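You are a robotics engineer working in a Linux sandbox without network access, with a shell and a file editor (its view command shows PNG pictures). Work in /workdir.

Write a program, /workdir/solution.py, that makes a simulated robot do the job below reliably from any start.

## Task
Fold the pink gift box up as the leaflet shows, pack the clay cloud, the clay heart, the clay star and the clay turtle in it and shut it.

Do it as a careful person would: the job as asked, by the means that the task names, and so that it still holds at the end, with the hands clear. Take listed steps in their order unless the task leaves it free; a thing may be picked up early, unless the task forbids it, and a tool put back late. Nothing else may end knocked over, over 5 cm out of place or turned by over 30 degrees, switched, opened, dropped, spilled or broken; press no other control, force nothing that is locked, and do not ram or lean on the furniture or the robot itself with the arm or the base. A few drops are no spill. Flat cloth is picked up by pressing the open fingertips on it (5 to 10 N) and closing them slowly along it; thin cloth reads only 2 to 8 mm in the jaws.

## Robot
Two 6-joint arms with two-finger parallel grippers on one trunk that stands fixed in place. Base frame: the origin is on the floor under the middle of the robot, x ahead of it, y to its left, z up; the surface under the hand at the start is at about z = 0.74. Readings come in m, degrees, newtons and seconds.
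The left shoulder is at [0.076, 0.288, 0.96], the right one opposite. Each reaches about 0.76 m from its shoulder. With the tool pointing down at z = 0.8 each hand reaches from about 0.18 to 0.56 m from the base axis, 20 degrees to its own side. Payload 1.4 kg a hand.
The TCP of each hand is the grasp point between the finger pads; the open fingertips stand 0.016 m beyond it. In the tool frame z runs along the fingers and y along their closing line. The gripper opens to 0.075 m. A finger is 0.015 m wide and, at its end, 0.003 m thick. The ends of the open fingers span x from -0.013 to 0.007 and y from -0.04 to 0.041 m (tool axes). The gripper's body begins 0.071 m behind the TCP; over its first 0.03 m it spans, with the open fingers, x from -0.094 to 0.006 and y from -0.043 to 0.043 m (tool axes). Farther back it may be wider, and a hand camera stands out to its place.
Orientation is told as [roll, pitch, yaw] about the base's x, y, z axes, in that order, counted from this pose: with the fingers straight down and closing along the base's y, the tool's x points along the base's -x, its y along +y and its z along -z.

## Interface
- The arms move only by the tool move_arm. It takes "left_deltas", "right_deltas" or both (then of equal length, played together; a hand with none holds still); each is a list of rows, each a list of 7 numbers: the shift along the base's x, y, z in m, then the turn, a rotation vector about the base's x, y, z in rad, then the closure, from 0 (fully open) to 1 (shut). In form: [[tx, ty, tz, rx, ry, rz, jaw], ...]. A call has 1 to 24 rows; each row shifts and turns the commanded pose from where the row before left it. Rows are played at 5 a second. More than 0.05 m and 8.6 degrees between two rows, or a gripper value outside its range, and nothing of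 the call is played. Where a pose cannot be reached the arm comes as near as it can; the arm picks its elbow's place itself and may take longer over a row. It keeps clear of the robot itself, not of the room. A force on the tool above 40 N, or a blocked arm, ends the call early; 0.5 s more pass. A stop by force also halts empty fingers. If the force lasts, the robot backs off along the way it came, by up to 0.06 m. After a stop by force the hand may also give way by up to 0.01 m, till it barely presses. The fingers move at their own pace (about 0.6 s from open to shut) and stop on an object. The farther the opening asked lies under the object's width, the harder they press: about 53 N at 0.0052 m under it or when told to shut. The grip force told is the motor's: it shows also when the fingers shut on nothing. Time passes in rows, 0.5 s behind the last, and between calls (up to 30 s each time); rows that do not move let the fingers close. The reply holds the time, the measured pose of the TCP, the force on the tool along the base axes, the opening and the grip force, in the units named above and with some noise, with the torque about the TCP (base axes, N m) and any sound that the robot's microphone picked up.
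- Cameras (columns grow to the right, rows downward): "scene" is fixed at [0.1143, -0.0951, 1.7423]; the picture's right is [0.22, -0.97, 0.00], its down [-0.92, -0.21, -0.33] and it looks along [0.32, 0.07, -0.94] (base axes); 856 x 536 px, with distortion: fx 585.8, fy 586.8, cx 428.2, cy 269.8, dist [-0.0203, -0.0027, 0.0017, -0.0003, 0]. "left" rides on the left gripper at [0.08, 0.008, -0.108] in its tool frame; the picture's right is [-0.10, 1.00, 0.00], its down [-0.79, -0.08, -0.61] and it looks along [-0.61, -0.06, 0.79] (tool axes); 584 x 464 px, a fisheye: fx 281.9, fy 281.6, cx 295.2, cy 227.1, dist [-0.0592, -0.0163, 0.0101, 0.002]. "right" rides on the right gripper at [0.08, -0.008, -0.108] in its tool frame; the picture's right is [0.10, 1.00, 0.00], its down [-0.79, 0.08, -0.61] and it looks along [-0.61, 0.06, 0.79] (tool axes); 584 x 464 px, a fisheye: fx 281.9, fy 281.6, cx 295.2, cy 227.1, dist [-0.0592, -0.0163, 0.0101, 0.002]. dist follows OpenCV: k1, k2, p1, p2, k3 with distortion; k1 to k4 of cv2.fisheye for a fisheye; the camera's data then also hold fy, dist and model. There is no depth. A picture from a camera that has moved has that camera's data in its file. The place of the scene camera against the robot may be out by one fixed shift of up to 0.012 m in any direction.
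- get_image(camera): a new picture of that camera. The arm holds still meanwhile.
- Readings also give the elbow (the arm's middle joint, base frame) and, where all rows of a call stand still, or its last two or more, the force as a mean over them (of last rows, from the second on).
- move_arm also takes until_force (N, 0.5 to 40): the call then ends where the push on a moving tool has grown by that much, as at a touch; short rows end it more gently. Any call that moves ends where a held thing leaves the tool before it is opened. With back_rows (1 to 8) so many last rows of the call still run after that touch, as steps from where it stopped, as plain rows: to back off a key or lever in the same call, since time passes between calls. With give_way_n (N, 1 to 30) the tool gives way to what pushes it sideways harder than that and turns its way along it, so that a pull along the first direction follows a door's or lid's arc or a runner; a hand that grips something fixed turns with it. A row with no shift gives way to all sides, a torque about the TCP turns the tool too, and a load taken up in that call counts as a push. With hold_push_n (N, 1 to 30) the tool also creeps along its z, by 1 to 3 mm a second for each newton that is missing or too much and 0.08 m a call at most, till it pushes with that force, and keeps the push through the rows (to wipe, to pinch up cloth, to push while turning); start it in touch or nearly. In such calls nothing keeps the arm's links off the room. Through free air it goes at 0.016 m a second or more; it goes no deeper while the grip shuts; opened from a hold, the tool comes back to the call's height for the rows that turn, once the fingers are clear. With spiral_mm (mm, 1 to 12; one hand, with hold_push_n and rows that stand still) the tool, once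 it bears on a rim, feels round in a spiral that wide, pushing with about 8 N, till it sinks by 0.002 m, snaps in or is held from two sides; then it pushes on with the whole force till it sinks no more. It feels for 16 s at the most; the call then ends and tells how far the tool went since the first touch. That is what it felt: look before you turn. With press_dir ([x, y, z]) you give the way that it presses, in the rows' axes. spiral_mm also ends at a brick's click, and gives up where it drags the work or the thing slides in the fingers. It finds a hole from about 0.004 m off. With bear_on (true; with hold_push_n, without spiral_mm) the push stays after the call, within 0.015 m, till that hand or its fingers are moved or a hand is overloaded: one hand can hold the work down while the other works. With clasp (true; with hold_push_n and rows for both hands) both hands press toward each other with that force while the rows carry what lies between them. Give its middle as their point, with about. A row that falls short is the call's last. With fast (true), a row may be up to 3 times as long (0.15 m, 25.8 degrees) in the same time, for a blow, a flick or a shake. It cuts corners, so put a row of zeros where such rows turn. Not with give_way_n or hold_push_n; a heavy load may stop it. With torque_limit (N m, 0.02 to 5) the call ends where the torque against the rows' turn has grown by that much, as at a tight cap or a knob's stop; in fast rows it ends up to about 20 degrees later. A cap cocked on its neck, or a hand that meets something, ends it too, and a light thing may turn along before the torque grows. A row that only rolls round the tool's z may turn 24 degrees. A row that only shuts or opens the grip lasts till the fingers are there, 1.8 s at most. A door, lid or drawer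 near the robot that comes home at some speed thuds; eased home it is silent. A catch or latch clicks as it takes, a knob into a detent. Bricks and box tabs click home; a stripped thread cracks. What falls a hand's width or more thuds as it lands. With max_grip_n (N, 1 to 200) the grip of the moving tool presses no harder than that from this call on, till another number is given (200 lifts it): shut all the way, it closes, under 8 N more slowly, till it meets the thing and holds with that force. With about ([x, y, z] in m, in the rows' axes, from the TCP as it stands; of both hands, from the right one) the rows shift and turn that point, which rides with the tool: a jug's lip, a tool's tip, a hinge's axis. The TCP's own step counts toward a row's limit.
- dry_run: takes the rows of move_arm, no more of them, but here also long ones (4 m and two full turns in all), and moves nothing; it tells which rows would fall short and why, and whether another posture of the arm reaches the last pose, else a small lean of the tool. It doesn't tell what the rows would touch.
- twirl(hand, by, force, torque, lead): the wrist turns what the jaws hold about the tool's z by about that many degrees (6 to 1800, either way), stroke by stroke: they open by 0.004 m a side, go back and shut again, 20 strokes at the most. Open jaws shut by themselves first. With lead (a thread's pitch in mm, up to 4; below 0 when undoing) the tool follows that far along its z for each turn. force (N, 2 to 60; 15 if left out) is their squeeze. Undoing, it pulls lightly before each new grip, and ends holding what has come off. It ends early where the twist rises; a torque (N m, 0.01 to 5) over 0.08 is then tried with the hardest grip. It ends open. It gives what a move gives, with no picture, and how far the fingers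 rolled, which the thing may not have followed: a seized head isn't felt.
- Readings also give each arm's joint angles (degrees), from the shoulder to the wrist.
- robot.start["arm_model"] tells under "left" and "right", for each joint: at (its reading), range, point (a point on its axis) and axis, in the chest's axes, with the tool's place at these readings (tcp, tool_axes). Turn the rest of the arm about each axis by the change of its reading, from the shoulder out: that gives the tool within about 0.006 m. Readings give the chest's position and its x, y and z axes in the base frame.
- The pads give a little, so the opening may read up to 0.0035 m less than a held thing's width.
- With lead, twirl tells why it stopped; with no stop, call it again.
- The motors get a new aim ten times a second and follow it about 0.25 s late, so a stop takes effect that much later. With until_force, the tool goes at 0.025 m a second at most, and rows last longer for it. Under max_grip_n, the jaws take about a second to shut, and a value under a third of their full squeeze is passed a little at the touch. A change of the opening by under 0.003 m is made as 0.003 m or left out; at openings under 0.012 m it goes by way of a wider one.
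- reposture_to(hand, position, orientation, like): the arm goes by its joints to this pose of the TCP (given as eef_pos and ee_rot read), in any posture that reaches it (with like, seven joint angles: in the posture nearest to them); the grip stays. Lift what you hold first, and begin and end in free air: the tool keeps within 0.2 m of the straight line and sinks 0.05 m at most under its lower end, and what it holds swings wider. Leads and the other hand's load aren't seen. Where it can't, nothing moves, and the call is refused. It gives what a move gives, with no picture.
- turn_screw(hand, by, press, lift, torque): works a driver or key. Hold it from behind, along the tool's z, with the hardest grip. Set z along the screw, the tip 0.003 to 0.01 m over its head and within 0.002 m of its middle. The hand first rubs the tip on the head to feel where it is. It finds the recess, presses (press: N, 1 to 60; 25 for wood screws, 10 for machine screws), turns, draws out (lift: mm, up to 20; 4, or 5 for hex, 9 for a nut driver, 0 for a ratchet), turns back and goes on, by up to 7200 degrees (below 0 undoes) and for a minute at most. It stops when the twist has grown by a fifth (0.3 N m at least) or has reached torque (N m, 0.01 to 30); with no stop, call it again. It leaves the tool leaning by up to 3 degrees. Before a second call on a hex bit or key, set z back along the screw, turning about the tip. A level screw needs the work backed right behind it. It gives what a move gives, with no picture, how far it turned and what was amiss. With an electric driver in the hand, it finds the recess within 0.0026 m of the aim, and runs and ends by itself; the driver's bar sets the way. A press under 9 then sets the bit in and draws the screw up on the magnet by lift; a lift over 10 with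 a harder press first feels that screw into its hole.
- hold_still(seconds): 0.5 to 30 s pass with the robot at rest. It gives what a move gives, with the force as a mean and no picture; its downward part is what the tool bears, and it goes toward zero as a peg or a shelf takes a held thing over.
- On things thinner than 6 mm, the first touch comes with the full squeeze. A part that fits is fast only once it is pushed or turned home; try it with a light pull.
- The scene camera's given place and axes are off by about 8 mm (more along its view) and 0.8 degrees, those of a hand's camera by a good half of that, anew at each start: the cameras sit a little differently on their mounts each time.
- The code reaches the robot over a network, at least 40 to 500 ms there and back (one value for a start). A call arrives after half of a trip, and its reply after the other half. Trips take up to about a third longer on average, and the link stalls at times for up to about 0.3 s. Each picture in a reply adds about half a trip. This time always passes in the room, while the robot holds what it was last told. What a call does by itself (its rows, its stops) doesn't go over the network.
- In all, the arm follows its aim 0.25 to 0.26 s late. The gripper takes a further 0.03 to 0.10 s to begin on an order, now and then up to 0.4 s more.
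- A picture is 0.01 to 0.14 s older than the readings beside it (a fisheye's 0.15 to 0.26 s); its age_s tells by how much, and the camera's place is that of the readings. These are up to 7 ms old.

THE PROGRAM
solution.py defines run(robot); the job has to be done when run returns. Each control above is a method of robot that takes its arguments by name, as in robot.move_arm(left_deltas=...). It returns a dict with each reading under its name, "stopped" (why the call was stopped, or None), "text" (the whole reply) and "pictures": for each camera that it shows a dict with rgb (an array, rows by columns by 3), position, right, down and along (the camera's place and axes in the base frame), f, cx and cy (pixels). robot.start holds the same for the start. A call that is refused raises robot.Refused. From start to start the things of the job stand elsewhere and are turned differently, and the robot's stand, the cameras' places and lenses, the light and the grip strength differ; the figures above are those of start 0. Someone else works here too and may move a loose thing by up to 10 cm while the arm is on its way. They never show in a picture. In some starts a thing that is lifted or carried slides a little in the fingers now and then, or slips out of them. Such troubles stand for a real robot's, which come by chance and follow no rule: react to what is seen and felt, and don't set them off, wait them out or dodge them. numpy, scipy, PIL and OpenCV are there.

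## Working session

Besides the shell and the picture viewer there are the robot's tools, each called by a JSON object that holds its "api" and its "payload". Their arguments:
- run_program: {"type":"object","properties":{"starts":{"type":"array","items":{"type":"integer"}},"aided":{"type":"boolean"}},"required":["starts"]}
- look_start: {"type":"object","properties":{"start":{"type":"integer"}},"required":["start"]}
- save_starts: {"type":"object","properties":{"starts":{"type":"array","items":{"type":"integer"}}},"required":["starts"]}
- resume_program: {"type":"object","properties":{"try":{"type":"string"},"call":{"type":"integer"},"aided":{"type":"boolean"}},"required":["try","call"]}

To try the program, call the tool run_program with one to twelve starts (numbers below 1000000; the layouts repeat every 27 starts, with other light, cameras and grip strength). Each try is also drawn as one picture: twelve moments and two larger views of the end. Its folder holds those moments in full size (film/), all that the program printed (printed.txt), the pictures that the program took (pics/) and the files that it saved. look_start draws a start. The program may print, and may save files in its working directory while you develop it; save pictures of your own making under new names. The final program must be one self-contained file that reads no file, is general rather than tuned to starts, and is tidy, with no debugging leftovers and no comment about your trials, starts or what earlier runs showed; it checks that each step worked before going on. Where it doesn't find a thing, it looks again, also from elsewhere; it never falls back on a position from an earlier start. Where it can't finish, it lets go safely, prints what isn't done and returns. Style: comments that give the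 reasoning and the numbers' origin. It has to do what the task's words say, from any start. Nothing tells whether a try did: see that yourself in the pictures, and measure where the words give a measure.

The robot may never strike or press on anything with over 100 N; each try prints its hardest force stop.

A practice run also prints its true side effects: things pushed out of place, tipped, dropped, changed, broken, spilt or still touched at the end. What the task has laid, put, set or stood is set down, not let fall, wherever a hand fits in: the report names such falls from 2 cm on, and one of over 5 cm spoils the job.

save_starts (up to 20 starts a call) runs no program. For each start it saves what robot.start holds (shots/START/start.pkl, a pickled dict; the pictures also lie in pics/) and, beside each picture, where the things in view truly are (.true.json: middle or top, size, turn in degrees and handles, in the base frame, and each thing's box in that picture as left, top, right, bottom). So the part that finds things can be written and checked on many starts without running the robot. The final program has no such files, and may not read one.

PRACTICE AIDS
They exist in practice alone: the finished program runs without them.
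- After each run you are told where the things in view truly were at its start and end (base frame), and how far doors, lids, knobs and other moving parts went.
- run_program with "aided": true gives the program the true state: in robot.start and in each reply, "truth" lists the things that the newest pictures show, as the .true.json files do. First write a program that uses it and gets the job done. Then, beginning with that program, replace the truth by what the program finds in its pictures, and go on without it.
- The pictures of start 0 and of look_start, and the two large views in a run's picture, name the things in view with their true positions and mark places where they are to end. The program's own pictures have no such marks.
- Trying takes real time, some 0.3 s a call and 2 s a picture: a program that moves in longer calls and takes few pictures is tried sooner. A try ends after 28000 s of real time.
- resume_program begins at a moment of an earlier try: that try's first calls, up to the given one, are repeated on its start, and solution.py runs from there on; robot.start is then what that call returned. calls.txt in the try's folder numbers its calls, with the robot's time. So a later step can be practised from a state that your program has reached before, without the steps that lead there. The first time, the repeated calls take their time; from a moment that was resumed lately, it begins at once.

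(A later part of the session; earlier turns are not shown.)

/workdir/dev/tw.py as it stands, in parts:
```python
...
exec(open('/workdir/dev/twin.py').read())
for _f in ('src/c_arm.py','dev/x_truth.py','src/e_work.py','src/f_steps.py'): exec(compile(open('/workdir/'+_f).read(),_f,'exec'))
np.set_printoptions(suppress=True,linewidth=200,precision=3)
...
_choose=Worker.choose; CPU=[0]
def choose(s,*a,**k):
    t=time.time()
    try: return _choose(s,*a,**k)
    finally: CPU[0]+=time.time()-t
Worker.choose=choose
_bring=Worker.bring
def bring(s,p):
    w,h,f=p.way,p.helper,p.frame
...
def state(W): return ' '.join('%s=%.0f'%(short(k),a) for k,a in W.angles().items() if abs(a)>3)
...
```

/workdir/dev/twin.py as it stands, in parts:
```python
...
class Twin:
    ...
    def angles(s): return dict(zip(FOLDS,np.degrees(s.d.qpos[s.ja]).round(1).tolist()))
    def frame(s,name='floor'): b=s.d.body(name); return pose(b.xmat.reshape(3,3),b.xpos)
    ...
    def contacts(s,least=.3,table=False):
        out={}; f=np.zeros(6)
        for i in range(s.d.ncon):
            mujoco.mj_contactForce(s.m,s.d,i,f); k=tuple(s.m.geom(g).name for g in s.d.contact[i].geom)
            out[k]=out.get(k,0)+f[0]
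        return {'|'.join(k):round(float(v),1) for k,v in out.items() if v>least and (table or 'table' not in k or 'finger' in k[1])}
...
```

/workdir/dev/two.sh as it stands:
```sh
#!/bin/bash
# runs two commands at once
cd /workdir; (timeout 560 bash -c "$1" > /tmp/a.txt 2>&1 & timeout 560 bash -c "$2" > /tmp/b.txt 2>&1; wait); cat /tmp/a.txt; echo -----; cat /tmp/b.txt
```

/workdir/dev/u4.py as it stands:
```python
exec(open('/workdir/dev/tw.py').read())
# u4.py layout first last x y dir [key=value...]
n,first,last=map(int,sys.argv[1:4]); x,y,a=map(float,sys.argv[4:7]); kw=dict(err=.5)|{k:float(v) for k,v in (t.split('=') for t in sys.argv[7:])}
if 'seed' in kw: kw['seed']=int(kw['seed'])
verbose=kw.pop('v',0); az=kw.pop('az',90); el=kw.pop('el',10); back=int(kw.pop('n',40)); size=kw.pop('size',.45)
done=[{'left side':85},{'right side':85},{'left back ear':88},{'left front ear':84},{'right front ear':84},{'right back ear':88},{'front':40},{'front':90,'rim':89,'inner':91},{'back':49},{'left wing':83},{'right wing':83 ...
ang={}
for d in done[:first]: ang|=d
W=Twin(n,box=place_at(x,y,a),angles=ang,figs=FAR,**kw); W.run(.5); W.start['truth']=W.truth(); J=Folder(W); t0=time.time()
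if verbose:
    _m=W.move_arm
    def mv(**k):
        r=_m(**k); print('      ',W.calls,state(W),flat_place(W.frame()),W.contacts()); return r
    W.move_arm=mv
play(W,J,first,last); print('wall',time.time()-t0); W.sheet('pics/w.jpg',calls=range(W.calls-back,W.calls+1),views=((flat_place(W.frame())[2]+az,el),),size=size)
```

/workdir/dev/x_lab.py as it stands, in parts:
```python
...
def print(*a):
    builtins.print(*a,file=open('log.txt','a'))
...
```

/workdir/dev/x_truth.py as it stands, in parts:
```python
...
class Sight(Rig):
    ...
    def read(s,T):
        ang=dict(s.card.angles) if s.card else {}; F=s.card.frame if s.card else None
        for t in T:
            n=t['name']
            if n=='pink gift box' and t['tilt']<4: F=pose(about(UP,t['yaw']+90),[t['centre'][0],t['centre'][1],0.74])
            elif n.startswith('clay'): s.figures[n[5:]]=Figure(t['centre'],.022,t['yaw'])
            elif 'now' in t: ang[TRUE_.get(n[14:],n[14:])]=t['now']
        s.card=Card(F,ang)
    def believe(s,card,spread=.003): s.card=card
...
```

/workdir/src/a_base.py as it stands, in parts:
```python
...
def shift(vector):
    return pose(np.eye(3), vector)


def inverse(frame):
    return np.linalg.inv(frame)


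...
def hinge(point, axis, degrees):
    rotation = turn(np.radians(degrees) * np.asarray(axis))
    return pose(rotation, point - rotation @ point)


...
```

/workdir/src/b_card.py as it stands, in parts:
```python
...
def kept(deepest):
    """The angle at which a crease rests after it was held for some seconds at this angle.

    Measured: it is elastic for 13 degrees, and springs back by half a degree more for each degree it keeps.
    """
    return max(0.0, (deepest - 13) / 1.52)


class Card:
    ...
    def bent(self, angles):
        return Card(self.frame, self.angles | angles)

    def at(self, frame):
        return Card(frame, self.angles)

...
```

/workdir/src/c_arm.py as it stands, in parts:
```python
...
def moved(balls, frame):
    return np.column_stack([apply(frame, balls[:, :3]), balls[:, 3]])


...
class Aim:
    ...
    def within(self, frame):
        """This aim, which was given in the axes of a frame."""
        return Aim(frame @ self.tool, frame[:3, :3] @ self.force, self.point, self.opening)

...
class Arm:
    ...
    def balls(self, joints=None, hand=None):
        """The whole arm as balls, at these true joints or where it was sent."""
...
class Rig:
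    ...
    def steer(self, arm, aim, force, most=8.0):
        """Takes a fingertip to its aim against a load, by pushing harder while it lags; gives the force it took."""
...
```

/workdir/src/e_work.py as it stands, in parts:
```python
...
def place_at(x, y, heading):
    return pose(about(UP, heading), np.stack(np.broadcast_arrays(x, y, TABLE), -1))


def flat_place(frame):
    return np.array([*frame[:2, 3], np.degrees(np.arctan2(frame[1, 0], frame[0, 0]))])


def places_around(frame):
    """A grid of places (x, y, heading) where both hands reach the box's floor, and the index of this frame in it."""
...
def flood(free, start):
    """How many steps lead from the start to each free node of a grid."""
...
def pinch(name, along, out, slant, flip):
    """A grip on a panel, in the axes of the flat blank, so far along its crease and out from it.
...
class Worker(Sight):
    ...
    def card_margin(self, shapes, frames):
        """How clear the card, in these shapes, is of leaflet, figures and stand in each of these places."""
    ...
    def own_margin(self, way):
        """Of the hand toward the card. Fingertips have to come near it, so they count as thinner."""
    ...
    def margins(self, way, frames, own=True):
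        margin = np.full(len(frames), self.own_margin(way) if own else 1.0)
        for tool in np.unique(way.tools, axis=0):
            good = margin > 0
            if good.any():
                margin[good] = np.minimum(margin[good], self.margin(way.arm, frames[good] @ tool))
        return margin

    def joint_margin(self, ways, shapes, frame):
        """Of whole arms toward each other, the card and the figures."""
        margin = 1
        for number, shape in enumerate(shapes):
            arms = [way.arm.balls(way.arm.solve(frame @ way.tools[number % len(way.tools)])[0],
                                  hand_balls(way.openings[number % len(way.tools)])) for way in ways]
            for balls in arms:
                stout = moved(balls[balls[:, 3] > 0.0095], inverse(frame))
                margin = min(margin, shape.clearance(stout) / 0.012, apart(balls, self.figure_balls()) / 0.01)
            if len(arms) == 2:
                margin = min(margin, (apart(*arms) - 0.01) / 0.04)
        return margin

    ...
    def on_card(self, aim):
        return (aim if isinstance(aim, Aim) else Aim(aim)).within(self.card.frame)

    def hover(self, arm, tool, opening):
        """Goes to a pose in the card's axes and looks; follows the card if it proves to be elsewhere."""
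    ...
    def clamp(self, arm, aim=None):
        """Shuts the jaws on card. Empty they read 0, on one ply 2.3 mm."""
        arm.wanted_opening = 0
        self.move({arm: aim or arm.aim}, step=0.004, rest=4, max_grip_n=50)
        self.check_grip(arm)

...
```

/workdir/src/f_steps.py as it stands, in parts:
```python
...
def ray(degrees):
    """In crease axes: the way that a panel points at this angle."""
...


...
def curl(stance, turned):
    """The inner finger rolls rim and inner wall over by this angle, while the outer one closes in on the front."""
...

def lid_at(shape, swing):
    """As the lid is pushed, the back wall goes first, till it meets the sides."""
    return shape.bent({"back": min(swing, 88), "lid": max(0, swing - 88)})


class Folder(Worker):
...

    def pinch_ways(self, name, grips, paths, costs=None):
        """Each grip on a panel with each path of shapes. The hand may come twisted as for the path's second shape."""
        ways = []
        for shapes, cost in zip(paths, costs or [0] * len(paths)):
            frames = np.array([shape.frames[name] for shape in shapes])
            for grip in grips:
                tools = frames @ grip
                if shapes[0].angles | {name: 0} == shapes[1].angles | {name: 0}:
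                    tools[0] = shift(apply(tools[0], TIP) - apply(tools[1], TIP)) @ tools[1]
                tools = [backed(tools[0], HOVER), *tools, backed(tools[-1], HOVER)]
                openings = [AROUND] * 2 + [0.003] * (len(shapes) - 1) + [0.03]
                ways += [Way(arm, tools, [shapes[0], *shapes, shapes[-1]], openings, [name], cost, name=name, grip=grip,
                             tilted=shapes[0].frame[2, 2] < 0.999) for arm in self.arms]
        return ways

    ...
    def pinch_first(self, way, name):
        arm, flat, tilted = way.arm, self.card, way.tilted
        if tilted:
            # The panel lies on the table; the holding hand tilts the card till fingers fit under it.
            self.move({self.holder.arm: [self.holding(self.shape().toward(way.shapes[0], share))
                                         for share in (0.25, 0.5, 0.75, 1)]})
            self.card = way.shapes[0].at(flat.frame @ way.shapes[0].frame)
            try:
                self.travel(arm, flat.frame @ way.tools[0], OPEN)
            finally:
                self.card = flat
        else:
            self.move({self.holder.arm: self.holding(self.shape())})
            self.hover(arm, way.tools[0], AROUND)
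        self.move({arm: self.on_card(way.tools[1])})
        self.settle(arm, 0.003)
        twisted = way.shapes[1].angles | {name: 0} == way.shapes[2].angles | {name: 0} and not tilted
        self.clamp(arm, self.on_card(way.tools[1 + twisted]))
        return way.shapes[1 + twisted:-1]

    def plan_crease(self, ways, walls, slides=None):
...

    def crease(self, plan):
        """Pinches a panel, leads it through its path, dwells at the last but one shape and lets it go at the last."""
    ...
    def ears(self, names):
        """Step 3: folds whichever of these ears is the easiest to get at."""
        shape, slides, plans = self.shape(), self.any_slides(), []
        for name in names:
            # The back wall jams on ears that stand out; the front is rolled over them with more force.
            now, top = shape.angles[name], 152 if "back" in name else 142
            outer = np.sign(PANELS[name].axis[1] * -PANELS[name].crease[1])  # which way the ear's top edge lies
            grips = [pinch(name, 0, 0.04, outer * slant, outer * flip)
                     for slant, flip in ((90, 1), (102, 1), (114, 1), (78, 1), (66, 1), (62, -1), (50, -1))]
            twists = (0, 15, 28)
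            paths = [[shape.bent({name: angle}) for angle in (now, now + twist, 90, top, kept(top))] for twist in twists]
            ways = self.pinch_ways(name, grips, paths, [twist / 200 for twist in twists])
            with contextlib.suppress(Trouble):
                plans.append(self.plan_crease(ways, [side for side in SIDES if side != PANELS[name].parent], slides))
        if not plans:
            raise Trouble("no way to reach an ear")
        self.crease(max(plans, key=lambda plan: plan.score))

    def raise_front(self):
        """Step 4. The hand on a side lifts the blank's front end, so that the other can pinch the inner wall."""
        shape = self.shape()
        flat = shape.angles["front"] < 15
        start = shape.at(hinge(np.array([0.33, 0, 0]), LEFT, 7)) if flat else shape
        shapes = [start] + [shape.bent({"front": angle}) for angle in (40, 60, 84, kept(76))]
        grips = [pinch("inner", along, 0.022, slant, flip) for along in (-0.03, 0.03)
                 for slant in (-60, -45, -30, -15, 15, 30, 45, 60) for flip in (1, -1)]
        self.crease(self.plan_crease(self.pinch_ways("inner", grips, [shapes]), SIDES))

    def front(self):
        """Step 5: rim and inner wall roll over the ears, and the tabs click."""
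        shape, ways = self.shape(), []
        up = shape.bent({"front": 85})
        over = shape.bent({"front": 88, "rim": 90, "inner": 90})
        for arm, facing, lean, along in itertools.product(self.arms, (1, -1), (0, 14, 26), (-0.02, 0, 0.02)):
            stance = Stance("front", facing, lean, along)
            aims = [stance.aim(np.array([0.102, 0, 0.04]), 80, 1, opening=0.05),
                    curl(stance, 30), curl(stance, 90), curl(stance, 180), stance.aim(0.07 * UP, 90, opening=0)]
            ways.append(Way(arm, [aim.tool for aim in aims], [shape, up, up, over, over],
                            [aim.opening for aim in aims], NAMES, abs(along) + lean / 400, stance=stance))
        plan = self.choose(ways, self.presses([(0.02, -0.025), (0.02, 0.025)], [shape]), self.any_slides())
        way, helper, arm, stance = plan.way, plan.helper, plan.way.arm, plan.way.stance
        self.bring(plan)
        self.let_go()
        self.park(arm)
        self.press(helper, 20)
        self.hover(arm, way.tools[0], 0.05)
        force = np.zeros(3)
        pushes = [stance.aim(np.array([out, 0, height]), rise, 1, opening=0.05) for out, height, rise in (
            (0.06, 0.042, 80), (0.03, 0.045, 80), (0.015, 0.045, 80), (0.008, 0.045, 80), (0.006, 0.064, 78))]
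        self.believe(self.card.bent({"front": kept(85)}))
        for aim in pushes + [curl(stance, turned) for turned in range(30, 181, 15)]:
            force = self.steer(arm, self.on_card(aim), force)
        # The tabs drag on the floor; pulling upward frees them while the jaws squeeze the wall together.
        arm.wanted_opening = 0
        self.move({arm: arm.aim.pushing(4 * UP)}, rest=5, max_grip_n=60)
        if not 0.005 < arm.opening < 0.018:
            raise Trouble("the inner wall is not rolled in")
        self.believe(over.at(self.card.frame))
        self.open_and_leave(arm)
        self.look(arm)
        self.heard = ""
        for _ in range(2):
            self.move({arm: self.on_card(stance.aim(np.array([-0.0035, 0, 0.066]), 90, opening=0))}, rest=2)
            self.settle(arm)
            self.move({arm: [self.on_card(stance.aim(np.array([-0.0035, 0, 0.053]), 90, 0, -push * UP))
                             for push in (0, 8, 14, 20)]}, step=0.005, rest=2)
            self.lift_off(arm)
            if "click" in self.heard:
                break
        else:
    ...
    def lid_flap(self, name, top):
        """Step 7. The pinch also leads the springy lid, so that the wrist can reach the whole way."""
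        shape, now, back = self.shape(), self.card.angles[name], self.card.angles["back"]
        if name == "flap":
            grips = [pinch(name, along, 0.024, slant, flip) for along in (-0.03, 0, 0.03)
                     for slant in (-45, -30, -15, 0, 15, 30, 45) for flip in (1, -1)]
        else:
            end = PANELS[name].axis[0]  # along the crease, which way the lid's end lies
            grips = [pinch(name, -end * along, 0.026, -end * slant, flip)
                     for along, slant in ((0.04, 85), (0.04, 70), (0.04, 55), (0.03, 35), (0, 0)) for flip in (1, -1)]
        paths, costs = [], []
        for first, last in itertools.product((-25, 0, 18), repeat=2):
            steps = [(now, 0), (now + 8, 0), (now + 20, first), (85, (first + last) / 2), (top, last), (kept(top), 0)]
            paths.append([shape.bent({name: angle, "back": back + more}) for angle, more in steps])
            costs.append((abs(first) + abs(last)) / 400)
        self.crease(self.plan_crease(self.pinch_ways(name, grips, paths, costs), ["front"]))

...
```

View /workdir/pics/w.jpg

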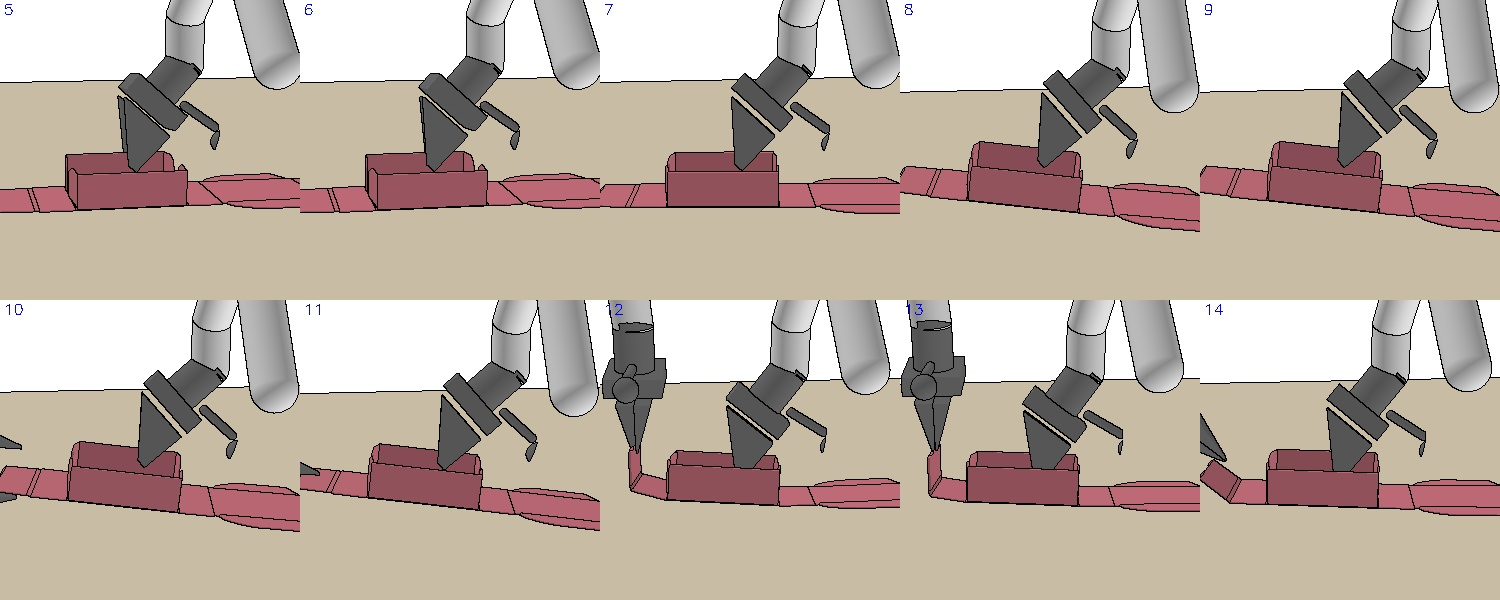

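```bash
cd /workdir; python - <<'E'
s=open('src/f_steps.py').read()
a=s.index('    def raise_front(self'); b=s.index('    def front(self')
s=s[:a]+'''    def raise_front(self):
        """Step 4. The hand on a side lifts the blank's front end, so that the other can pinch the front by a corner."""
        shape, paths = self.shape(), []
        for lifted in (0, 4):
            # Lifted a little, the blank leaves the folding hand more room over the table.
            pitches = (9, 6, lifted, lifted, lifted / 2)
            paths.append([shape.bent({"front": angle}).at(hinge(np.array([0.33, 0, 0]), LEFT, pitch))
                          for angle, pitch in zip((shape.angles["front"], 30, 55, 76, kept(70)), pitches)])
        grips = [pinch("front", 0.054 * s, 0.032, slant * s, flip)
                 for s in (1, -1) for slant in (45, 55, 65, 75, 85) for flip in (1, -1)]
        ways = self.pinch_ways("front", grips, paths[:1])
        for way in ways:
            way.touches = ["front", "rim", "inner"]
        self.crease(self.plan_crease(ways, SIDES))

'''+s[b:]
s=s.replace('''def lid_at(''','''def heave(stance, angle):
    """The inner finger pushes the front up. So near the rim, the front's crease gives before the weaker ones."""
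    return stance.aim(0.078 * ray(angle) - 0.0045 * ray(angle + 90), np.interp(angle, [25, 87], [58, 78]), 1,
                      opening=np.interp(angle, [25, 60], [0.02, 0.04]))


def lid_at(''')
s=s.replace("aims = [stance.aim(np.array([0.102, 0, 0.04]), 80, 1, opening=0.05),","aims = [heave(stance, 30).within(shift(-0.04 * AHEAD)),")
a=s.index("        self.hover(arm, way.tools[0], 0.05)"); b=s.index("            force = self.steer(arm, self.on_card(aim), force)")
s=s[:a]+'''        self.hover(arm, way.tools[0], way.openings[0])
        force = np.zeros(3)
        self.believe(self.card.bent({"front": kept(85)}))
        for aim in [heave(stance, angle) for angle in (32, 50, 65, 77, 87)] + [
                curl(stance, turned) for turned in range(30, 181, 15)]:
'''+s[b:]
open('src/f_steps.py','w').write(s)
E
cat > dev/f.sh <<'E'
sed -E 's/ (lfe|lbe|rfe|rbe)=-?[0-9]*//g; s/ finger/F/g; s/left/L/g; s/right/R/g; s/  +/ /g'
E
dev/two.sh "python dev/u4.py 0 6 6 .35 -.15 -90 v=1 n=9 az=90 | sh dev/f.sh" "python dev/u4.py 19 7 7 .43 -.1 -47 v=1 | sh dev/f.sh"
```

```text
raise FAILED Trouble('no way to reach it') [('plan_crease', 203), ('choose', 10), ('choose', 205)] ls=85 rs=85 {}
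raise 0-0 t=1 [ 0.35 -0.15 -90. ] ls=85 rs=85 
wall 1.5181701183319092
-----
 plan L [ 0.45 -0.1 -57. ] score 0.78 [1.0, 1.0, 0.9] cost 0.00 (None, 0.06) 5.7s
 2 front=40 ls=85 rs=85 [ 0.43 -0.1 -47. ] {}
 3 front=40 ls=85 rs=85 [ 0.43 -0.1 -47. ] {}
 5 front=40 ls=85 rs=85 [ 0.43 -0.1 -47. ] {}
 6 front=40 ls=85 rs=85 [ 0.429 -0.101 -46.827] {'L side|LF1': 46.6, 'L side|LF-1': 46.6}
 7 front=40 ls=85 rs=85 [ 0.45 -0.1 -56.669] {'L side|LF1': 46.7, 'L side|LF-1': 46.6}
 8 front=40 ls=85 rs=85 [ 0.451 -0.1 -56.756] {'L side|LF1': 46.5, 'L side|LF-1': 46.5}
 9 front=40 ls=85 rs=85 [ 0.451 -0.1 -56.756] {}
 10 front=40 ls=85 rs=85 [ 0.451 -0.1 -56.756] {}
 11 front=40 ls=85 rs=85 [ 0.451 -0.1 -56.756] {}
 12 front=40 ls=85 rs=85 [ 0.451 -0.1 -56.756] {}
 14 front=40 ls=85 rs=85 [ 0.45 -0.1 -56.676] {'floor|RF-1': 21.2}
 15 front=40 ls=85 rs=85 [ 0.45 -0.1 -56.665] {'floor|RF-1': 21.9}
 16 front=40 ls=85 rs=85 [ 0.45 -0.1 -56.665] {'floor|RF-1': 21.9}
 18 front=44 ls=85 rs=85 [ 0.45 -0.1 -56.659] {'floor|RF-1': 22.1}
 19 front=44 ls=85 rs=85 [ 0.45 -0.1 -56.656] {'tab-1|LF1': 0.4, 'floor|RF-1': 22.0}
 20 front=44 ls=85 rs=85 [ 0.45 -0.1 -56.655] {'tab-1|LF1': 0.6, 'floor|RF-1': 21.9}
 21 front=53 rim=5 inner=5 ls=85 rs=85 [ 0.45 -0.1 -56.651] {'tab-1|LF1': 0.8, 'floor|RF-1': 22.3}
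 22 front=53 rim=6 inner=5 ls=85 rs=85 [ 0.45 -0.1 -56.65] {'tab-1|LF1': 1.0, 'floor|RF-1': 22.0}
 23 front=54 rim=6 inner=5 ls=85 rs=85 [ 0.45 -0.1 -56.649] {'tab-1|LF1': 0.8, 'floor|RF-1': 22.1}
 24 front=61 rim=9 inner=8 ls=85 rs=85 [ 0.45 -0.1 -56.64] {'tab-1|LF1': 1.5, 'floor|RF-1': 22.2}
 25 front=61 rim=9 inner=8 ls=85 rs=85 [ 0.45 -0.1 -56.641] {'tab-1|LF1': 1.4, 'floor|RF-1': 22.1}
 26 front=62 rim=9 inner=8 ls=85 rs=85 [ 0.45 -0.1 -56.641] {'tab-1|LF1': 1.3, 'floor|RF-1': 22.2}
 27 front=68 rim=11 inner=10 ls=84 rs=84 [ 0.45 -0.1 -56.633] {'tab-1|LF1': 1.8, 'floor|RF-1': 22.1}
 28 front=68 rim=11 inner=10 ls=84 rs=84 [ 0.45 -0.1 -56.632] {'tab-1|LF1': 1.7, 'floor|RF-1': 22.1}
 29 front=69 rim=11 inner=10 ls=84 rs=84 [ 0.45 -0.1 -56.632] {'LF1|inner': 1.8, 'floor|RF-1': 22.0}
 30 front=76 rim=11 inner=9 ls=84 rs=84 [ 0.45 -0.1 -56.616] {'LF1|inner': 2.5, 'tab-1|LF1': 0.5, 'floor|RF-1': 22.1}
 31 front=78 rim=10 inner=8 ls=84 rs=84 [ 0.45 -0.1 -56.611] {'LF1|inner': 3.5, 'floor|RF-1': 22.1}
 32 front=80 rim=10 inner=8 ls=84 rs=84 [ 0.45 -0.1 -56.609] {'LF1|inner': 3.5, 'floor|RF-1': 22.0}
 33 front=85 rim=11 inner=8 ls=84 rs=84 [ 0.45 -0.1 -56.608] {'LF1|inner': 3.4, 'floor|RF-1': 22.4}
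 34 front=86 rim=10 inner=8 ls=84 rs=84 [ 0.45 -0.1 -56.608] {'LF1|inner': 3.1, 'floor|RF-1': 22.3}
 35 front=88 rim=10 inner=8 ls=85 rs=85 [ 0.45 -0.1 -56.608] {'LF1|inner': 3.0, 'floor|RF-1': 22.1}
 36 front=91 rim=15 inner=12 ls=85 rs=85 [ 0.451 -0.1 -56.607] {'LF1|inner': 3.9, 'floor|RF-1': 22.2, 'front|L front ear': 0.6, 'front|R front ear': 0.6}
 37 front=91 rim=16 inner=12 ls=85 rs=85 [ 0.451 -0.1 -56.607] {'LF1|inner': 3.9, 'floor|RF-1': 22.4, 'front|L front ear': 0.7, 'front|R front ear': 0.7}
 38 front=91 rim=18 inner=13 ls=85 rs=85 [ 0.451 -0.1 -56.605] {'LF1|inner': 4.3, 'floor|RF-1': 22.4, 'front|L front ear': 0.9, 'front|R front ear': 0.9}
 39 front=91 rim=34 inner=15 ls=85 rs=85 [ 0.451 -0.1 -56.606] {'LF1|inner': 4.3, 'floor|RF-1': 22.2, 'front|L front ear': 0.9, 'front|R front ear': 0.9, 'rim|L front ear': 0.4, 'rim|R front ear': 0.4}
 40 front=91 rim=34 inner=14 ls=85 rs=85 [ 0.451 -0.1 -56.606] {'LF1|inner': 4.0, 'floor|RF-1': 22.3, 'front|L front ear': 0.5, 'front|R front ear': 0.5, 'rim|L front ear': 0.5, 'rim|R front ear': 0.4}
 41 front=91 rim=35 inner=14 ls=85 rs=85 [ 0.451 -0.1 -56.606] {'LF1|inner': 3.9, 'floor|RF-1': 21.9, 'rim|L front ear': 0.5, 'rim|R front ear': 0.5}
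 42 front=91 rim=43 inner=15 ls=85 rs=85 [ 0.451 -0.1 -56.605] {'LF1|inner': 4.4, 'floor|RF-1': 22.1, 'front|L front ear': 0.5, 'front|R front ear': 0.5, 'rim|L front ear': 0.6, 'rim|R front ear': 0.6}
 43 front=91 rim=45 inner=15 ls=85 rs=85 [ 0.451 -0.1 -56.596] {'LF1|inner': 4.3, 'floor|RF-1': 19.5, 'rim|L front ear': 0.5, 'rim|R front ear': 0.5}
 44 front=90 rim=47 inner=15 ls=86 rs=86 [ 0.451 -0.1 -56.594] {'LF1|inner': 4.2, 'floor|RF-1': 22.3, 'rim|L front ear': 0.4, 'rim|R front ear': 0.4}
 45 front=91 rim=60 inner=16 ls=87 rs=87 [ 0.451 -0.1 -56.596] {'LF1|inner': 4.7, 'floor|RF-1': 22.4, 'rim|L front ear': 0.7, 'rim|R front ear': 0.7}
 46 front=90 rim=63 inner=16 ls=87 rs=87 [ 0.451 -0.1 -56.594] {'LF1|inner': 4.8, 'floor|RF-1': 22.0, 'rim|L front ear': 0.6, 'rim|R front ear': 0.6}
 47 front=88 rim=67 inner=16 ls=87 rs=87 [ 0.451 -0.1 -56.592] {'LF1|inner': 4.8, 'floor|RF-1': 21.9, 'rim|L front ear': 0.5, 'rim|R front ear': 0.5}
 48 front=86 rim=83 inner=17 ls=88 rs=88 [ 0.451 -0.1 -56.594] {'LF1|inner': 4.7, 'floor|RF-1': 21.7, 'rim|L front ear': 0.5, 'rim|R front ear': 0.5}
 49 front=85 rim=85 inner=17 ls=89 rs=89 [ 0.451 -0.1 -56.593] {'LF1|inner': 4.6, 'floor|RF-1': 21.9, 'rim|L front ear': 0.4, 'rim|R front ear': 0.4, 'inner|L front ear': 0.5, 'inner|R front ear': 0.5}
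 50 front=85 rim=86 inner=17 ls=89 rs=89 [ 0.451 -0.1 -56.593] {'LF1|inner': 4.6, 'floor|RF-1': 21.8, 'inner|L front ear': 0.8, 'inner|R front ear': 0.8}
 51 front=87 rim=92 inner=18 ls=90 rs=90 [ 0.451 -0.1 -56.594] {'LF1|inner': 5.0, 'front|LF-1': 0.4, 'floor|RF-1': 21.8, 'rim|L front ear': 0.7, 'rim|R front ear': 0.7, 'inner|L front ear': 1.3, 'inner|R front ear': 1.2}
 52 front=87 rim=92 inner=19 ls=90 rs=90 [ 0.451 -0.1 -56.593] {'LF1|inner': 5.2, 'floor|RF-1': 21.8, 'rim|L front ear': 1.0, 'rim|R front ear': 1.0, 'inner|L front ear': 2.1, 'inner|R front ear': 2.1}
 53 front=87 rim=92 inner=20 ls=90 rs=90 [ 0.451 -0.1 -56.592] {'LF1|inner': 5.3, 'floor|RF-1': 21.9, 'rim|L front ear': 1.2, 'rim|R front ear': 1.2, 'inner|L front ear': 2.7, 'inner|R front ear': 2.6}
 54 front=88 rim=94 inner=28 ls=90 rs=90 [ 0.451 -0.1 -56.591] {'LF1|inner': 6.1, 'front|LF-1': 2.5, 'floor|RF-1': 22.1, 'rim|L front ear': 1.8, 'rim|R front ear': 1.8, 'inner|L front ear': 3.1, 'inner|R front ear': 3.1}
 55 front=88 rim=94 inner=31 ls=90 rs=90 [ 0.451 -0.1 -56.589] {'LF1|inner': 6.2, 'front|LF-1': 4.1, 'floor|RF-1': 21.8, 'rim|L front ear': 2.6, 'rim|R front ear': 2.6, 'inner|L front ear': 3.0, 'inner|R front ear': 3.0}
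 56 front=88 rim=94 inner=32 ls=90 rs=90 [ 0.451 -0.1 -56.588] {'LF1|inner': 5.8, 'floor|RF-1': 23.1, 'rim|L front ear': 2.5, 'rim|R front ear': 2.5, 'inner|L front ear': 2.8, 'inner|R front ear': 2.8}
 57 front=88 rim=95 inner=48 ls=90 rs=90 [ 0.451 -0.1 -56.584] {'LF1|inner': 6.1, 'front|LF-1': 4.9, 'floor|RF-1': 21.9, 'rim|L front ear': 4.3, 'rim|R front ear': 4.3, 'inner|L front ear': 2.0, 'inner|R front ear': 2.0}
 58 front=88 rim=95 inner=49 ls=90 rs=90 [ 0.451 -0.1 -56.584] {'LF1|inner': 5.8, 'front|LF-1': 4.8, 'floor|RF-1': 22.0, 'rim|L front ear': 3.9, 'rim|R front ear': 3.9, 'inner|L front ear': 1.5, 'inner|R front ear': 1.5}
 59 front=88 rim=95 inner=49 ls=90 rs=90 [ 0.451 -0.1 -56.584] {'LF1|inner': 5.5, 'front|LF-1': 4.1, 'floor|RF-1': 21.9, 'rim|L front ear': 3.8, 'rim|R front ear': 3.8, 'inner|L front ear': 1.3, 'inner|R front ear': 1.3}
 60 front=89 rim=95 inner=68 ls=90 rs=90 [ 0.451 -0.1 -56.583] {'LF1|inner': 5.5, 'front|LF-1': 5.9, 'floor|RF-1': 21.7, 'rim|L front ear': 4.2, 'rim|R front ear': 4.2, 'inner|L front ear': 1.9, 'inner|R front ear': 1.9}
 61 front=89 rim=95 inner=68 ls=90 rs=90 [ 0.451 -0.1 -56.583] {'LF1|inner': 5.3, 'front|LF-1': 5.6, 'floor|RF-1': 21.7, 'rim|L front ear': 4.0, 'rim|R front ear': 4.0, 'inner|L front ear': 1.4, 'inner|R front ear': 1.4}
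 62 front=89 rim=94 inner=69 ls=90 rs=90 [ 0.451 -0.1 -56.583] {'LF1|inner': 5.0, 'front|LF-1': 5.3, 'floor|RF-1': 21.4, 'rim|L front ear': 2.2, 'rim|R front ear': 4.3, 'inner|L front ear': 1.0, 'inner|R front ear': 1.0}
 63 front=89 rim=90 inner=83 ls=90 rs=90 [ 0.451 -0.1 -56.581] {'LF1|inner': 20.3, 'front|LF-1': 21.9, 'floor|RF-1': 22.2, 'floor|tab1': 9.3, 'floor|tab-1': 9.3, 'rim|L front ear': 0.3, 'rim|R front ear': 0.3}
 64 front=90 rim=89 inner=91 ls=90 rs=90 [ 0.451 -0.1 -56.58 ] {'LF1|inner': 1.1, 'front|LF-1': 0.7, 'floor|RF-1': 22.2, 'rim|L front ear': 0.3, 'rim|R front ear': 0.3}
 65 front=90 rim=89 inner=91 ls=90 rs=90 [ 0.451 -0.1 -56.58 ] {'LF1|inner': 1.4, 'front|LF-1': 0.4, 'floor|RF-1': 22.1}
 66 front=90 rim=88 inner=92 ls=90 rs=90 [ 0.451 -0.1 -56.508] {'LF1|inner': 52.9, 'front|LF-1': 51.8, 'floor|RF-1': 21.1, 'rim|L front ear': 0.6, 'rim|R front ear': 0.6}
 67 front=90 rim=89 inner=92 ls=90 rs=90 [ 0.45 -0.1 -56.489] {'LF1|inner': 53.6, 'front|LF-1': 52.5, 'floor|RF-1': 20.3, 'rim|L front ear': 0.5, 'rim|R front ear': 0.5}
 68 front=90 rim=89 inner=91 ls=90 rs=90 [ 0.45 -0.1 -56.489] {'floor|RF-1': 21.8}
 69 front=90 rim=89 inner=91 ls=90 rs=90 [ 0.45 -0.1 -56.489] {'floor|RF-1': 22.0}
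 71 front=90 rim=89 inner=91 ls=90 rs=90 [ 0.45 -0.1 -56.489] {'floor|RF-1': 22.0}
 72 front=90 rim=89 inner=91 ls=90 rs=90 [ 0.45 -0.1 -56.489] {'floor|RF-1': 22.0}
 73 front=90 rim=89 inner=91 ls=90 rs=90 [ 0.45 -0.1 -56.489] {'floor|RF-1': 22.0}
 74 front=91 rim=90 inner=91 ls=90 rs=90 [ 0.45 -0.1 -56.479] {'rim|LF1': 13.7, 'rim|LF-1': 7.0, 'floor|RF-1': 21.2, 'front|L front ear': 0.3, 'rim|L front ear': 0.6, 'rim|R front ear': 0.6}
 75 front=90 rim=89 inner=91 ls=90 rs=90 [ 0.45 -0.1 -56.48] {'floor|RF-1': 22.3}
 76 front=90 rim=89 inner=91 ls=90 rs=90 [ 0.45 -0.1 -56.48] {'floor|RF-1': 22.1}
 77 front=90 rim=90 inner=91 ls=90 rs=90 [ 0.45 -0.1 -56.474] {'rim|LF1': 13.9, 'rim|LF-1': 7.1, 'floor|RF-1': 21.1, 'rim|L front ear': 0.7, 'rim|R front ear': 0.7}
 78 front=90 rim=89 inner=91 ls=90 rs=90 [ 0.45 -0.1 -56.475] {'floor|RF-1': 22.3}
front FAILED Trouble('the tabs have not clicked') [] front=90 rim=89 inner=91 ls=90 rs=90 {'floor|RF-1': 22.3}
front 0-78 t=103 [ 0.45 -0.1 -56.475] front=90 rim=89 inner=91 ls=90 rs=90 
wall 18.456920862197876
```

```bash
cd /workdir; python - <<'E'
s=open('src/f_steps.py').read()
s=s.replace('''        self.heard = ""
        for _ in range(2):''','''        for _ in range(2):''')
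s=s.replace('''        force = np.zeros(3)
        self.believe''','''        force, self.heard = np.zeros(3), ""
        self.believe''')
open('src/f_steps.py','w').write(s)
s=open('dev/tw.py').read()
s=s.replace('''    try: return _choose(s,*a,**k)
''','''    try: return _choose(s,*a,**k)
    except Trouble:
        if os.environ.get('WHY'): why(s,*a,**k)
        raise
''')
s+='''
def why(s,ways,helps=(),slides=()):
    places,here=places_around(s.card.frame); steps=np.min([flood(np.zeros(places.shape[:3],bool),here)]+[x[1] for x in slides],0)
    P=places[steps<np.inf]; F=place_at(*P.T); room=s.card_margin([x for w in ways[:1]+ways[-1:] for x in w.shapes],F)
    print('  why: nodes',len(P),'room',(room>0).sum(),'headings',P[:,2].min(),P[:,2].max())
    for L,tag in ((ways,'way'),(helps,'help')):
        rows=[]
        for i,w in enumerate(L):
            m=np.minimum(room,s.margins(w,F,False)); b=m.argmax(); rows.append((i,w.arm.name,round(float(s.own_margin(w)),2),round(float(m[b]),2),P[b].round(2),round(float(s.joint_margin([w],w.shapes,F[b])),2)))
        for r in sorted(rows,key=lambda r:-min(r[2],r[3],r[5]))[:5]+sorted(rows,key=lambda r:-r[3])[:2]: print('   ',tag,*r)
'''
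open('dev/tw.py','w').write(s)
E
WHY=1 python dev/u4.py 0 6 6 .35 -.15 -50 | sh dev/f.sh
```

```text
 why: nodes 2511 room 2511 headings -200.0 100.0
 way 2 L 0.7 -0.0 [ 0.45 -0.15 -100. ] 1.0
 way 6 L 0.64 -0.0 [ 0.49 -0.17 -100. ] 1.0
 way 7 R 0.64 -0.0 [ 0.41 -0.03 -80. ] 1.0
 way 10 L 0.64 -0.0 [ 0.49 -0.15 -100. ] 1.0
 way 11 R 0.64 -0.0 [ 0.55 -0.13 -20. ] 1.0
 way 0 L 0.85 1.0 [ 0.37 -0.17 -120. ] -0.56
 way 1 R 0.85 1.0 [ 0.47 -0.17 -90. ] -0.56
 help 0 L 1.0 1.0 [ 0.31 -0.17 40. ] 1.0
 help 1 L 1.0 1.0 [ 0.31 -0.17 40. ] 1.0
 help 3 L 1.0 1.0 [ 0.35 -0.17 70. ] 1.0
 help 4 L 1.0 1.0 [ 0.29 -0.05 -60. ] 1.0
 help 5 L 1.0 1.0 [ 0.33 0.09 -110. ] 1.0
 help 0 L 1.0 1.0 [ 0.31 -0.17 40. ] 1.0
 help 1 L 1.0 1.0 [ 0.31 -0.17 40. ] 1.0
raise FAILED Trouble('no way to reach it') [('plan_crease', 203), ('choose', 10), ('choose', 205)] ls=85 rs=85 {}
raise 0-0 t=1 [ 0.35 -0.15 -50. ] ls=85 rs=85 
wall 2.65116548538208
```

```bash
cd /workdir; python - <<'E'
s=open('src/f_steps.py').read()
s=s.replace('''    def pinch_ways(self, name, grips, paths, costs=None):
        """Each grip on a panel with each path of shapes. The hand may come twisted as for the path's second shape."""''','''    def pinch_ways(self, name, grips, paths, costs=None, twisted=False):
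        """Each grip on a panel with each path of shapes. If twisted, the hand comes turned as for the second shape."""''')
s=s.replace("if shapes[0].angles | {name: 0} == shapes[1].angles | {name: 0}:","if twisted:")
s=s.replace("tilted=shapes[0].frame[2, 2] < 0.999) for arm","twisted=twisted, tilted=shapes[0].frame[2, 2] < 0.999) for arm")
s=s.replace('''        twisted = way.shapes[1].angles | {name: 0} == way.shapes[2].angles | {name: 0} and not tilted
        self.clamp(arm, self.on_card(way.tools[1 + twisted]))
        return way.shapes[1 + twisted:-1]''','''        self.clamp(arm, self.on_card(way.tools[1 + way.twisted]))
        return way.shapes[1 + way.twisted:-1]''')
s=s.replace("[twist / 200 for twist in twists])","[twist / 200 for twist in twists], twisted=True)")
s=s.replace("self.pinch_ways(name, grips, paths, costs)","self.pinch_ways(name, grips, paths, costs, twisted=True)")
a=s.index("        shape, paths = self.shape(), []\n        for lifted"); b=s.index('        for way in ways:\n            way.touches = ["front"')
s=s[:a]+'''        shape = self.shape()
        shapes = [shape.bent({"front": angle}).at(hinge(np.array([0.33, 0, 0]), LEFT, pitch))
                  for angle, pitch in ((shape.angles["front"], 9), (30, 5), (55, 0), (78, 0), (kept(72), 0))]
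        grips = [pinch("front", 0.054 * s, 0.032, slant * s, flip)
                 for s in (1, -1) for slant in (30, 38, 46, 54) for flip in (1, -1)]
        ways = self.pinch_ways("front", grips, [shapes])
'''+s[b:]
open('src/f_steps.py','w').write(s)
s=open('src/e_work.py').read()
s=s.replace('''                stout = moved(balls[balls[:, 3] > 0.0095], inverse(frame))
''','''                # Fingers are meant to come near the card; their roots may lie against it.
                stout = moved(balls[balls[:, 3] > 0.0095], inverse(frame))
                stout[:, 3] -= 0.009 * (stout[:, 3] < 0.013)
''')
open('src/e_work.py','w').write(s)
E
WHY=1 dev/two.sh "python dev/u4.py 0 6 7 .35 -.15 -50 | sh dev/f.sh" "python dev/u4.py 19 8 12 .45 -.1 -57 | sh dev/f.sh"
```

```text
 plan front L [ 0.35 -0.15 -60. ] score 0.53 [0.74, 1.0, 1.0] cost 0.00 ('R side', 0.15) 0.8s
raise 0-18 t=40 [ 0.354 -0.147 -59.579] front=41 ls=85 rs=84 
 plan L [ 0.37 -0.15 -80. ] score 0.75 [1.0, 1.0, 0.89] cost 0.00 (None, 0.06) 5.8s
front 18-84 t=120 [ 0.372 -0.143 -80.105] front=90 rim=89 inner=91 ls=90 rs=90 
wall 27.308634042739868
-----
 plan flap R [ 0.45 -0.08 -67. ] score 0.78 [1.0, 1.0, 1.0] cost 0.00 ('front', 0.15) 0.6s
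back FAILED Trouble('the R hand has no hold of the card') [('crease', 212), ('follow', 176), ('check_grip', 282)] front=93 rim=88 inner=94 back=35 lid=3 ls=53 rs=51 {'front|LF1': 48.0, 'LF-1|inner': 50.6, 'front|L front ear': 238.4, 'front|R front ear': 237.8, 'rim|L front ear': 239.2, 'rim|R front ear': 239.2}
back 0-16 t=39 [ 0.477 -0.056 -66.519] front=93 rim=88 inner=94 back=35 lid=3 ls=53 rs=51 
wall 9.988750219345093
```

```bash
cd /workdir; python - <<'E'
s=open('dev/u4.py').read()
s=s.replace("{'front':90,'rim':89,'inner':91}","{'front':90,'rim':89,'inner':91,'left side':(90,85),'right side':(90,85),'left front ear':(90,84),'right front ear':(90,84)}")
s=s.replace("print('      ',W.calls,state(W),flat_place(W.frame()),W.contacts())","W.calls>=verbose and print('      ',W.calls,state(W),flat_place(W.frame()),W.contacts(.8))")
open('dev/u4.py','w').write(s)
E
cat > dev/f.sh <<'E'
sed -E 's/ (lfe|lbe|rfe|rbe)=-?[0-9]*//g; s/ finger/F/g; s/left/L/g; s/right/R/g; s/  +/ /g; s/front=(89|90|91) rim=(88|89|90) inner=9[012]//; s/ ls=(89|90|91) rs=(89|90|91)//'"; s/'//g"
E
WHY=1 dev/two.sh "python dev/u4.py 0 8 12 .37 -.14 -80 | sh dev/f.sh" "python dev/u4.py 19 8 12 .45 -.1 -57 v=1 n=14| sh dev/f.sh | head -40"
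```

```text
 plan flap R [ 0.47 -0.1 -70. ] score 0.71 [1.0, 1.0, 1.0] cost 0.00 (front, 0.15) 0.7s
back 0-20 t=44 [ 0.469 -0.096 -69.826]  back=40 
 plan L wing R [ 0.45 -0.06 -140. ] score 0.68 [1.0, 1.0, 1.0] cost 0.00 (front, 0.15) 0.8s
lw 20-43 t=91 [ 0.442 -0.033 -140.192]  back=40 ls=90 lw=83 rs=90 
 plan R wing L [ 0.52 -0.05 160. ] score 0.68 [1.0, 1.0, 1.0] cost 0.00 (front, 0.15) 1.0s
rw 43-73 t=152 [ 0.532 -0.047 159.041]  back=40 ls=90 lw=83 rs=90 rw=85 
 plan flap L [ 0.45 0.11 99. ] score 0.70 [0.99, 1.0, 1.0] cost 0.06 (front, 0) 2.0s
flap 73-89 t=188 [ 0.461 0.11 100.597]  back=40 flap=91 ls=90 lw=83 rs=90 rw=85 
 why: nodes 2486 room 2411 headings -49.0 251.0
 way 5 L 0.9 0.3 [ 0.34 -0.17 51. ] 0.78
 way 11 R 0.9 0.24 [ 0.54 -0.13 121. ] 0.78
 way 4 L 1.0 0.21 [ 0.36 -0.17 61. ] 1.0
 way 1 L 1.0 -0.0 [ 0.34 0.09 111. ] 1.0
 way 2 L 0.9 -0.0 [ 0.44 -0.13 191. ] 0.78
 way 5 L 0.9 0.3 [ 0.34 -0.17 51. ] 0.78
 way 11 R 0.9 0.24 [ 0.54 -0.13 121. ] 0.78
 help 0 L 1.0 0.41 [ 0.34 -0.03 251. ] 1.0
 help 2 R 1.0 0.41 [ 0.32 -0.17 71. ] 1.0
 help 1 L 1.0 -0.0 [ 0.3 -0.05 -49. ] 1.0
 help 3 R 1.0 -0.0 [ 0.46 -0.05 -39. ] 1.0
 help 0 L 1.0 0.41 [ 0.34 -0.03 251. ] 1.0
 help 2 R 1.0 0.41 [ 0.32 -0.17 71. ] 1.0
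shut FAILED Trouble(no way to reach it) [(choose, 10), (choose, 207)]  back=40 flap=91 ls=90 lw=83 rs=90 rw=85 {RF1|inner: 50.7, L side|RF1: 3.6, front|RF-1: 50.1, rim|L front ear: 1.6, rim|R front ear: 0.5}
shut 89-89 t=188 [ 0.461 0.11 100.597]  back=40 flap=91 ls=90 lw=83 rs=90 rw=85 
wall 46.2662992477417
-----
 plan flap R [ 0.45 -0.08 -67. ] score 0.78 [1.0, 1.0, 1.0] cost 0.00 (front, 0.15) 0.7s
 2  [ 0.45 -0.1 -57. ] {}
 3  [ 0.45 -0.1 -57. ] {}
 5  [ 0.45 -0.1 -57. ] {}
 6  [ 0.448 -0.097 -57.14 ] {front|LF1: 51.0, LF-1|inner: 51.2}
 7  [ 0.449 -0.077 -67.019] {front|LF1: 50.1, LF-1|inner: 50.0}
 8  [ 0.446 -0.073 -67.133] {front|LF1: 49.9, LF-1|inner: 49.9}
 9  [ 0.447 -0.074 -67.125] {front|LF1: 49.9, LF-1|inner: 50.1}
 10  [ 0.447 -0.074 -67.15 ] {front|LF1: 50.1, LF-1|inner: 50.1}
 11  [ 0.446 -0.073 -66.868] {front|LF1: 49.7, LF-1|inner: 50.1, RF1|flap: 46.2, RF-1|flap: 46.3}
 12  back=38 lid=16 [ 0.447 -0.076 -66.904] {front|LF1: 51.0, LF-1|inner: 46.4, RF1|flap: 32.5, RF-1|flap: 38.6, front|L front ear: 2.3, front|R front ear: 2.3}
 13  back=74 lid=17 [ 0.448 -0.073 -67.401] {front|LF1: 51.7, LF-1|inner: 51.2, RF1|flap: 67.4, RF-1|flap: 67.3, front|L front ear: 1.7, front|R front ear: 1.7, inner|L front ear: 2.0, inner|R front ear: 2.0}
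 15  back=46 lid=4 [ 0.45 -0.074 -66.902] {front|LF1: 50.0, LF-1|inner: 49.8, RF1|flap: 46.0, RF-1|flap: 46.2}
 16  back=46 lid=3 [ 0.449 -0.075 -66.896] {front|LF1: 50.3, LF-1|inner: 49.8, RF1|flap: 46.2, RF-1|flap: 46.4}
 17  back=43 [ 0.45 -0.076 -66.599] {front|LF1: 50.4, LF-1|inner: 49.6}
 18  back=40 [ 0.451 -0.077 -66.443] {front|LF1: 50.3, LF-1|inner: 49.7}
back 0-19 t=42 [ 0.451 -0.077 -66.443]  back=40 
 plan L wing R [ 0.45 -0.02 -136. ] score 0.67 [1.0, 1.0, 1.0] cost 0.00 (front, 0.15) 1.0s
 21  back=40 [ 0.451 -0.077 -66.511] {front|LF1: 50.1, LF-1|inner: 50.1}
 22  back=40 [ 0.451 -0.078 -66.509] {}
 23  back=40 [ 0.451 -0.078 -66.509] {}
 24  back=40 [ 0.451 -0.078 -66.509] {}
 25  back=40 [ 0.451 -0.078 -66.509] {}
 27  back=40 [ 0.451 -0.078 -66.509] {}
 28  back=40 [ 0.449 -0.076 -67.202] {front|LF1: 50.3, LF-1|inner: 49.8}
 29  back=40 [ 0.453 -0.014 -136.115] {front|LF1: 49.6, LF-1|inner: 49.5}
 30  back=40 [ 0.453 -0.014 -136.19 ] {front|LF1: 49.6, LF-1|inner: 50.3}
 31  back=40 [ 0.453 -0.014 -136.13 ] {front|LF1: 50.3, LF-1|inner: 49.6}
 33  back=40 [ 0.453 -0.014 -136.13 ] {front|LF1: 50.0, LF-1|inner: 50.0}
 34  back=40 ls=90 lw=7 rs=90 [ 0.453 -0.013 -135.998] {front|LF1: 49.0, LF-1|inner: 50.8, RF1|L wing: 29.1, RF-1|L wing: 26.0}
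 35  back=39 ls=90 lw=73 rs=90 [ 0.452 -0.011 -135.985] {front|LF1: 49.5, LF-1|inner: 50.4, RF1|L wing: 46.6, RF-1|L wing: 46.1}
 36  back=38 ls=90 lw=140 rs=90 [ 0.451 -0.009 -134.709] {front|LF1: 49.1, LF-1|inner: 50.4, RF1|L wing: 46.7, RF-1|L wing: 46.2}
 38  back=37 ls=90 lw=81 rs=90 [ 0.438 0.003 -133.207] {front|LF1: 49.6, LF-1|inner: 50.5, RF1|L wing: 48.1, RF-1|L wing: 45.5}
 39  back=37 ls=90 lw=82 rs=90 [ 0.437 0.002 -133.441] {front|LF1: 78.0, LF-1|inner: 76.9, RF1|L wing: 45.1, RF-1|L wing: 44.5}
 40  back=40 ls=90 lw=80 rs=90 [ 0.437 0.005 -135.062] {front|LF1: 50.1, LF-1|inner: 49.7}
 41  back=40 ls=90 lw=83 rs=90 [ 0.437 0.007 -135.965] {front|LF1: 49.6, LF-1|inner: 50.2}
lw 19-42 t=89 [ 0.437 0.007 -135.965]  back=40 ls=90 lw=83 rs=90 
 plan R wing L [ 0.52 0.01 164. ] score 0.68 [1.0, 1.0, 1.0] cost 0.00 (front, 0.15) 1.1s
 44  back=40 ls=90 lw=83 rs=90 [ 0.445 0.003 -135.993] {front|LF1: 50.1, LF-1|inner: 49.9}
 45  back=40 ls=90 lw=83 rs=90 [ 0.445 0.002 -136.168] {}
```

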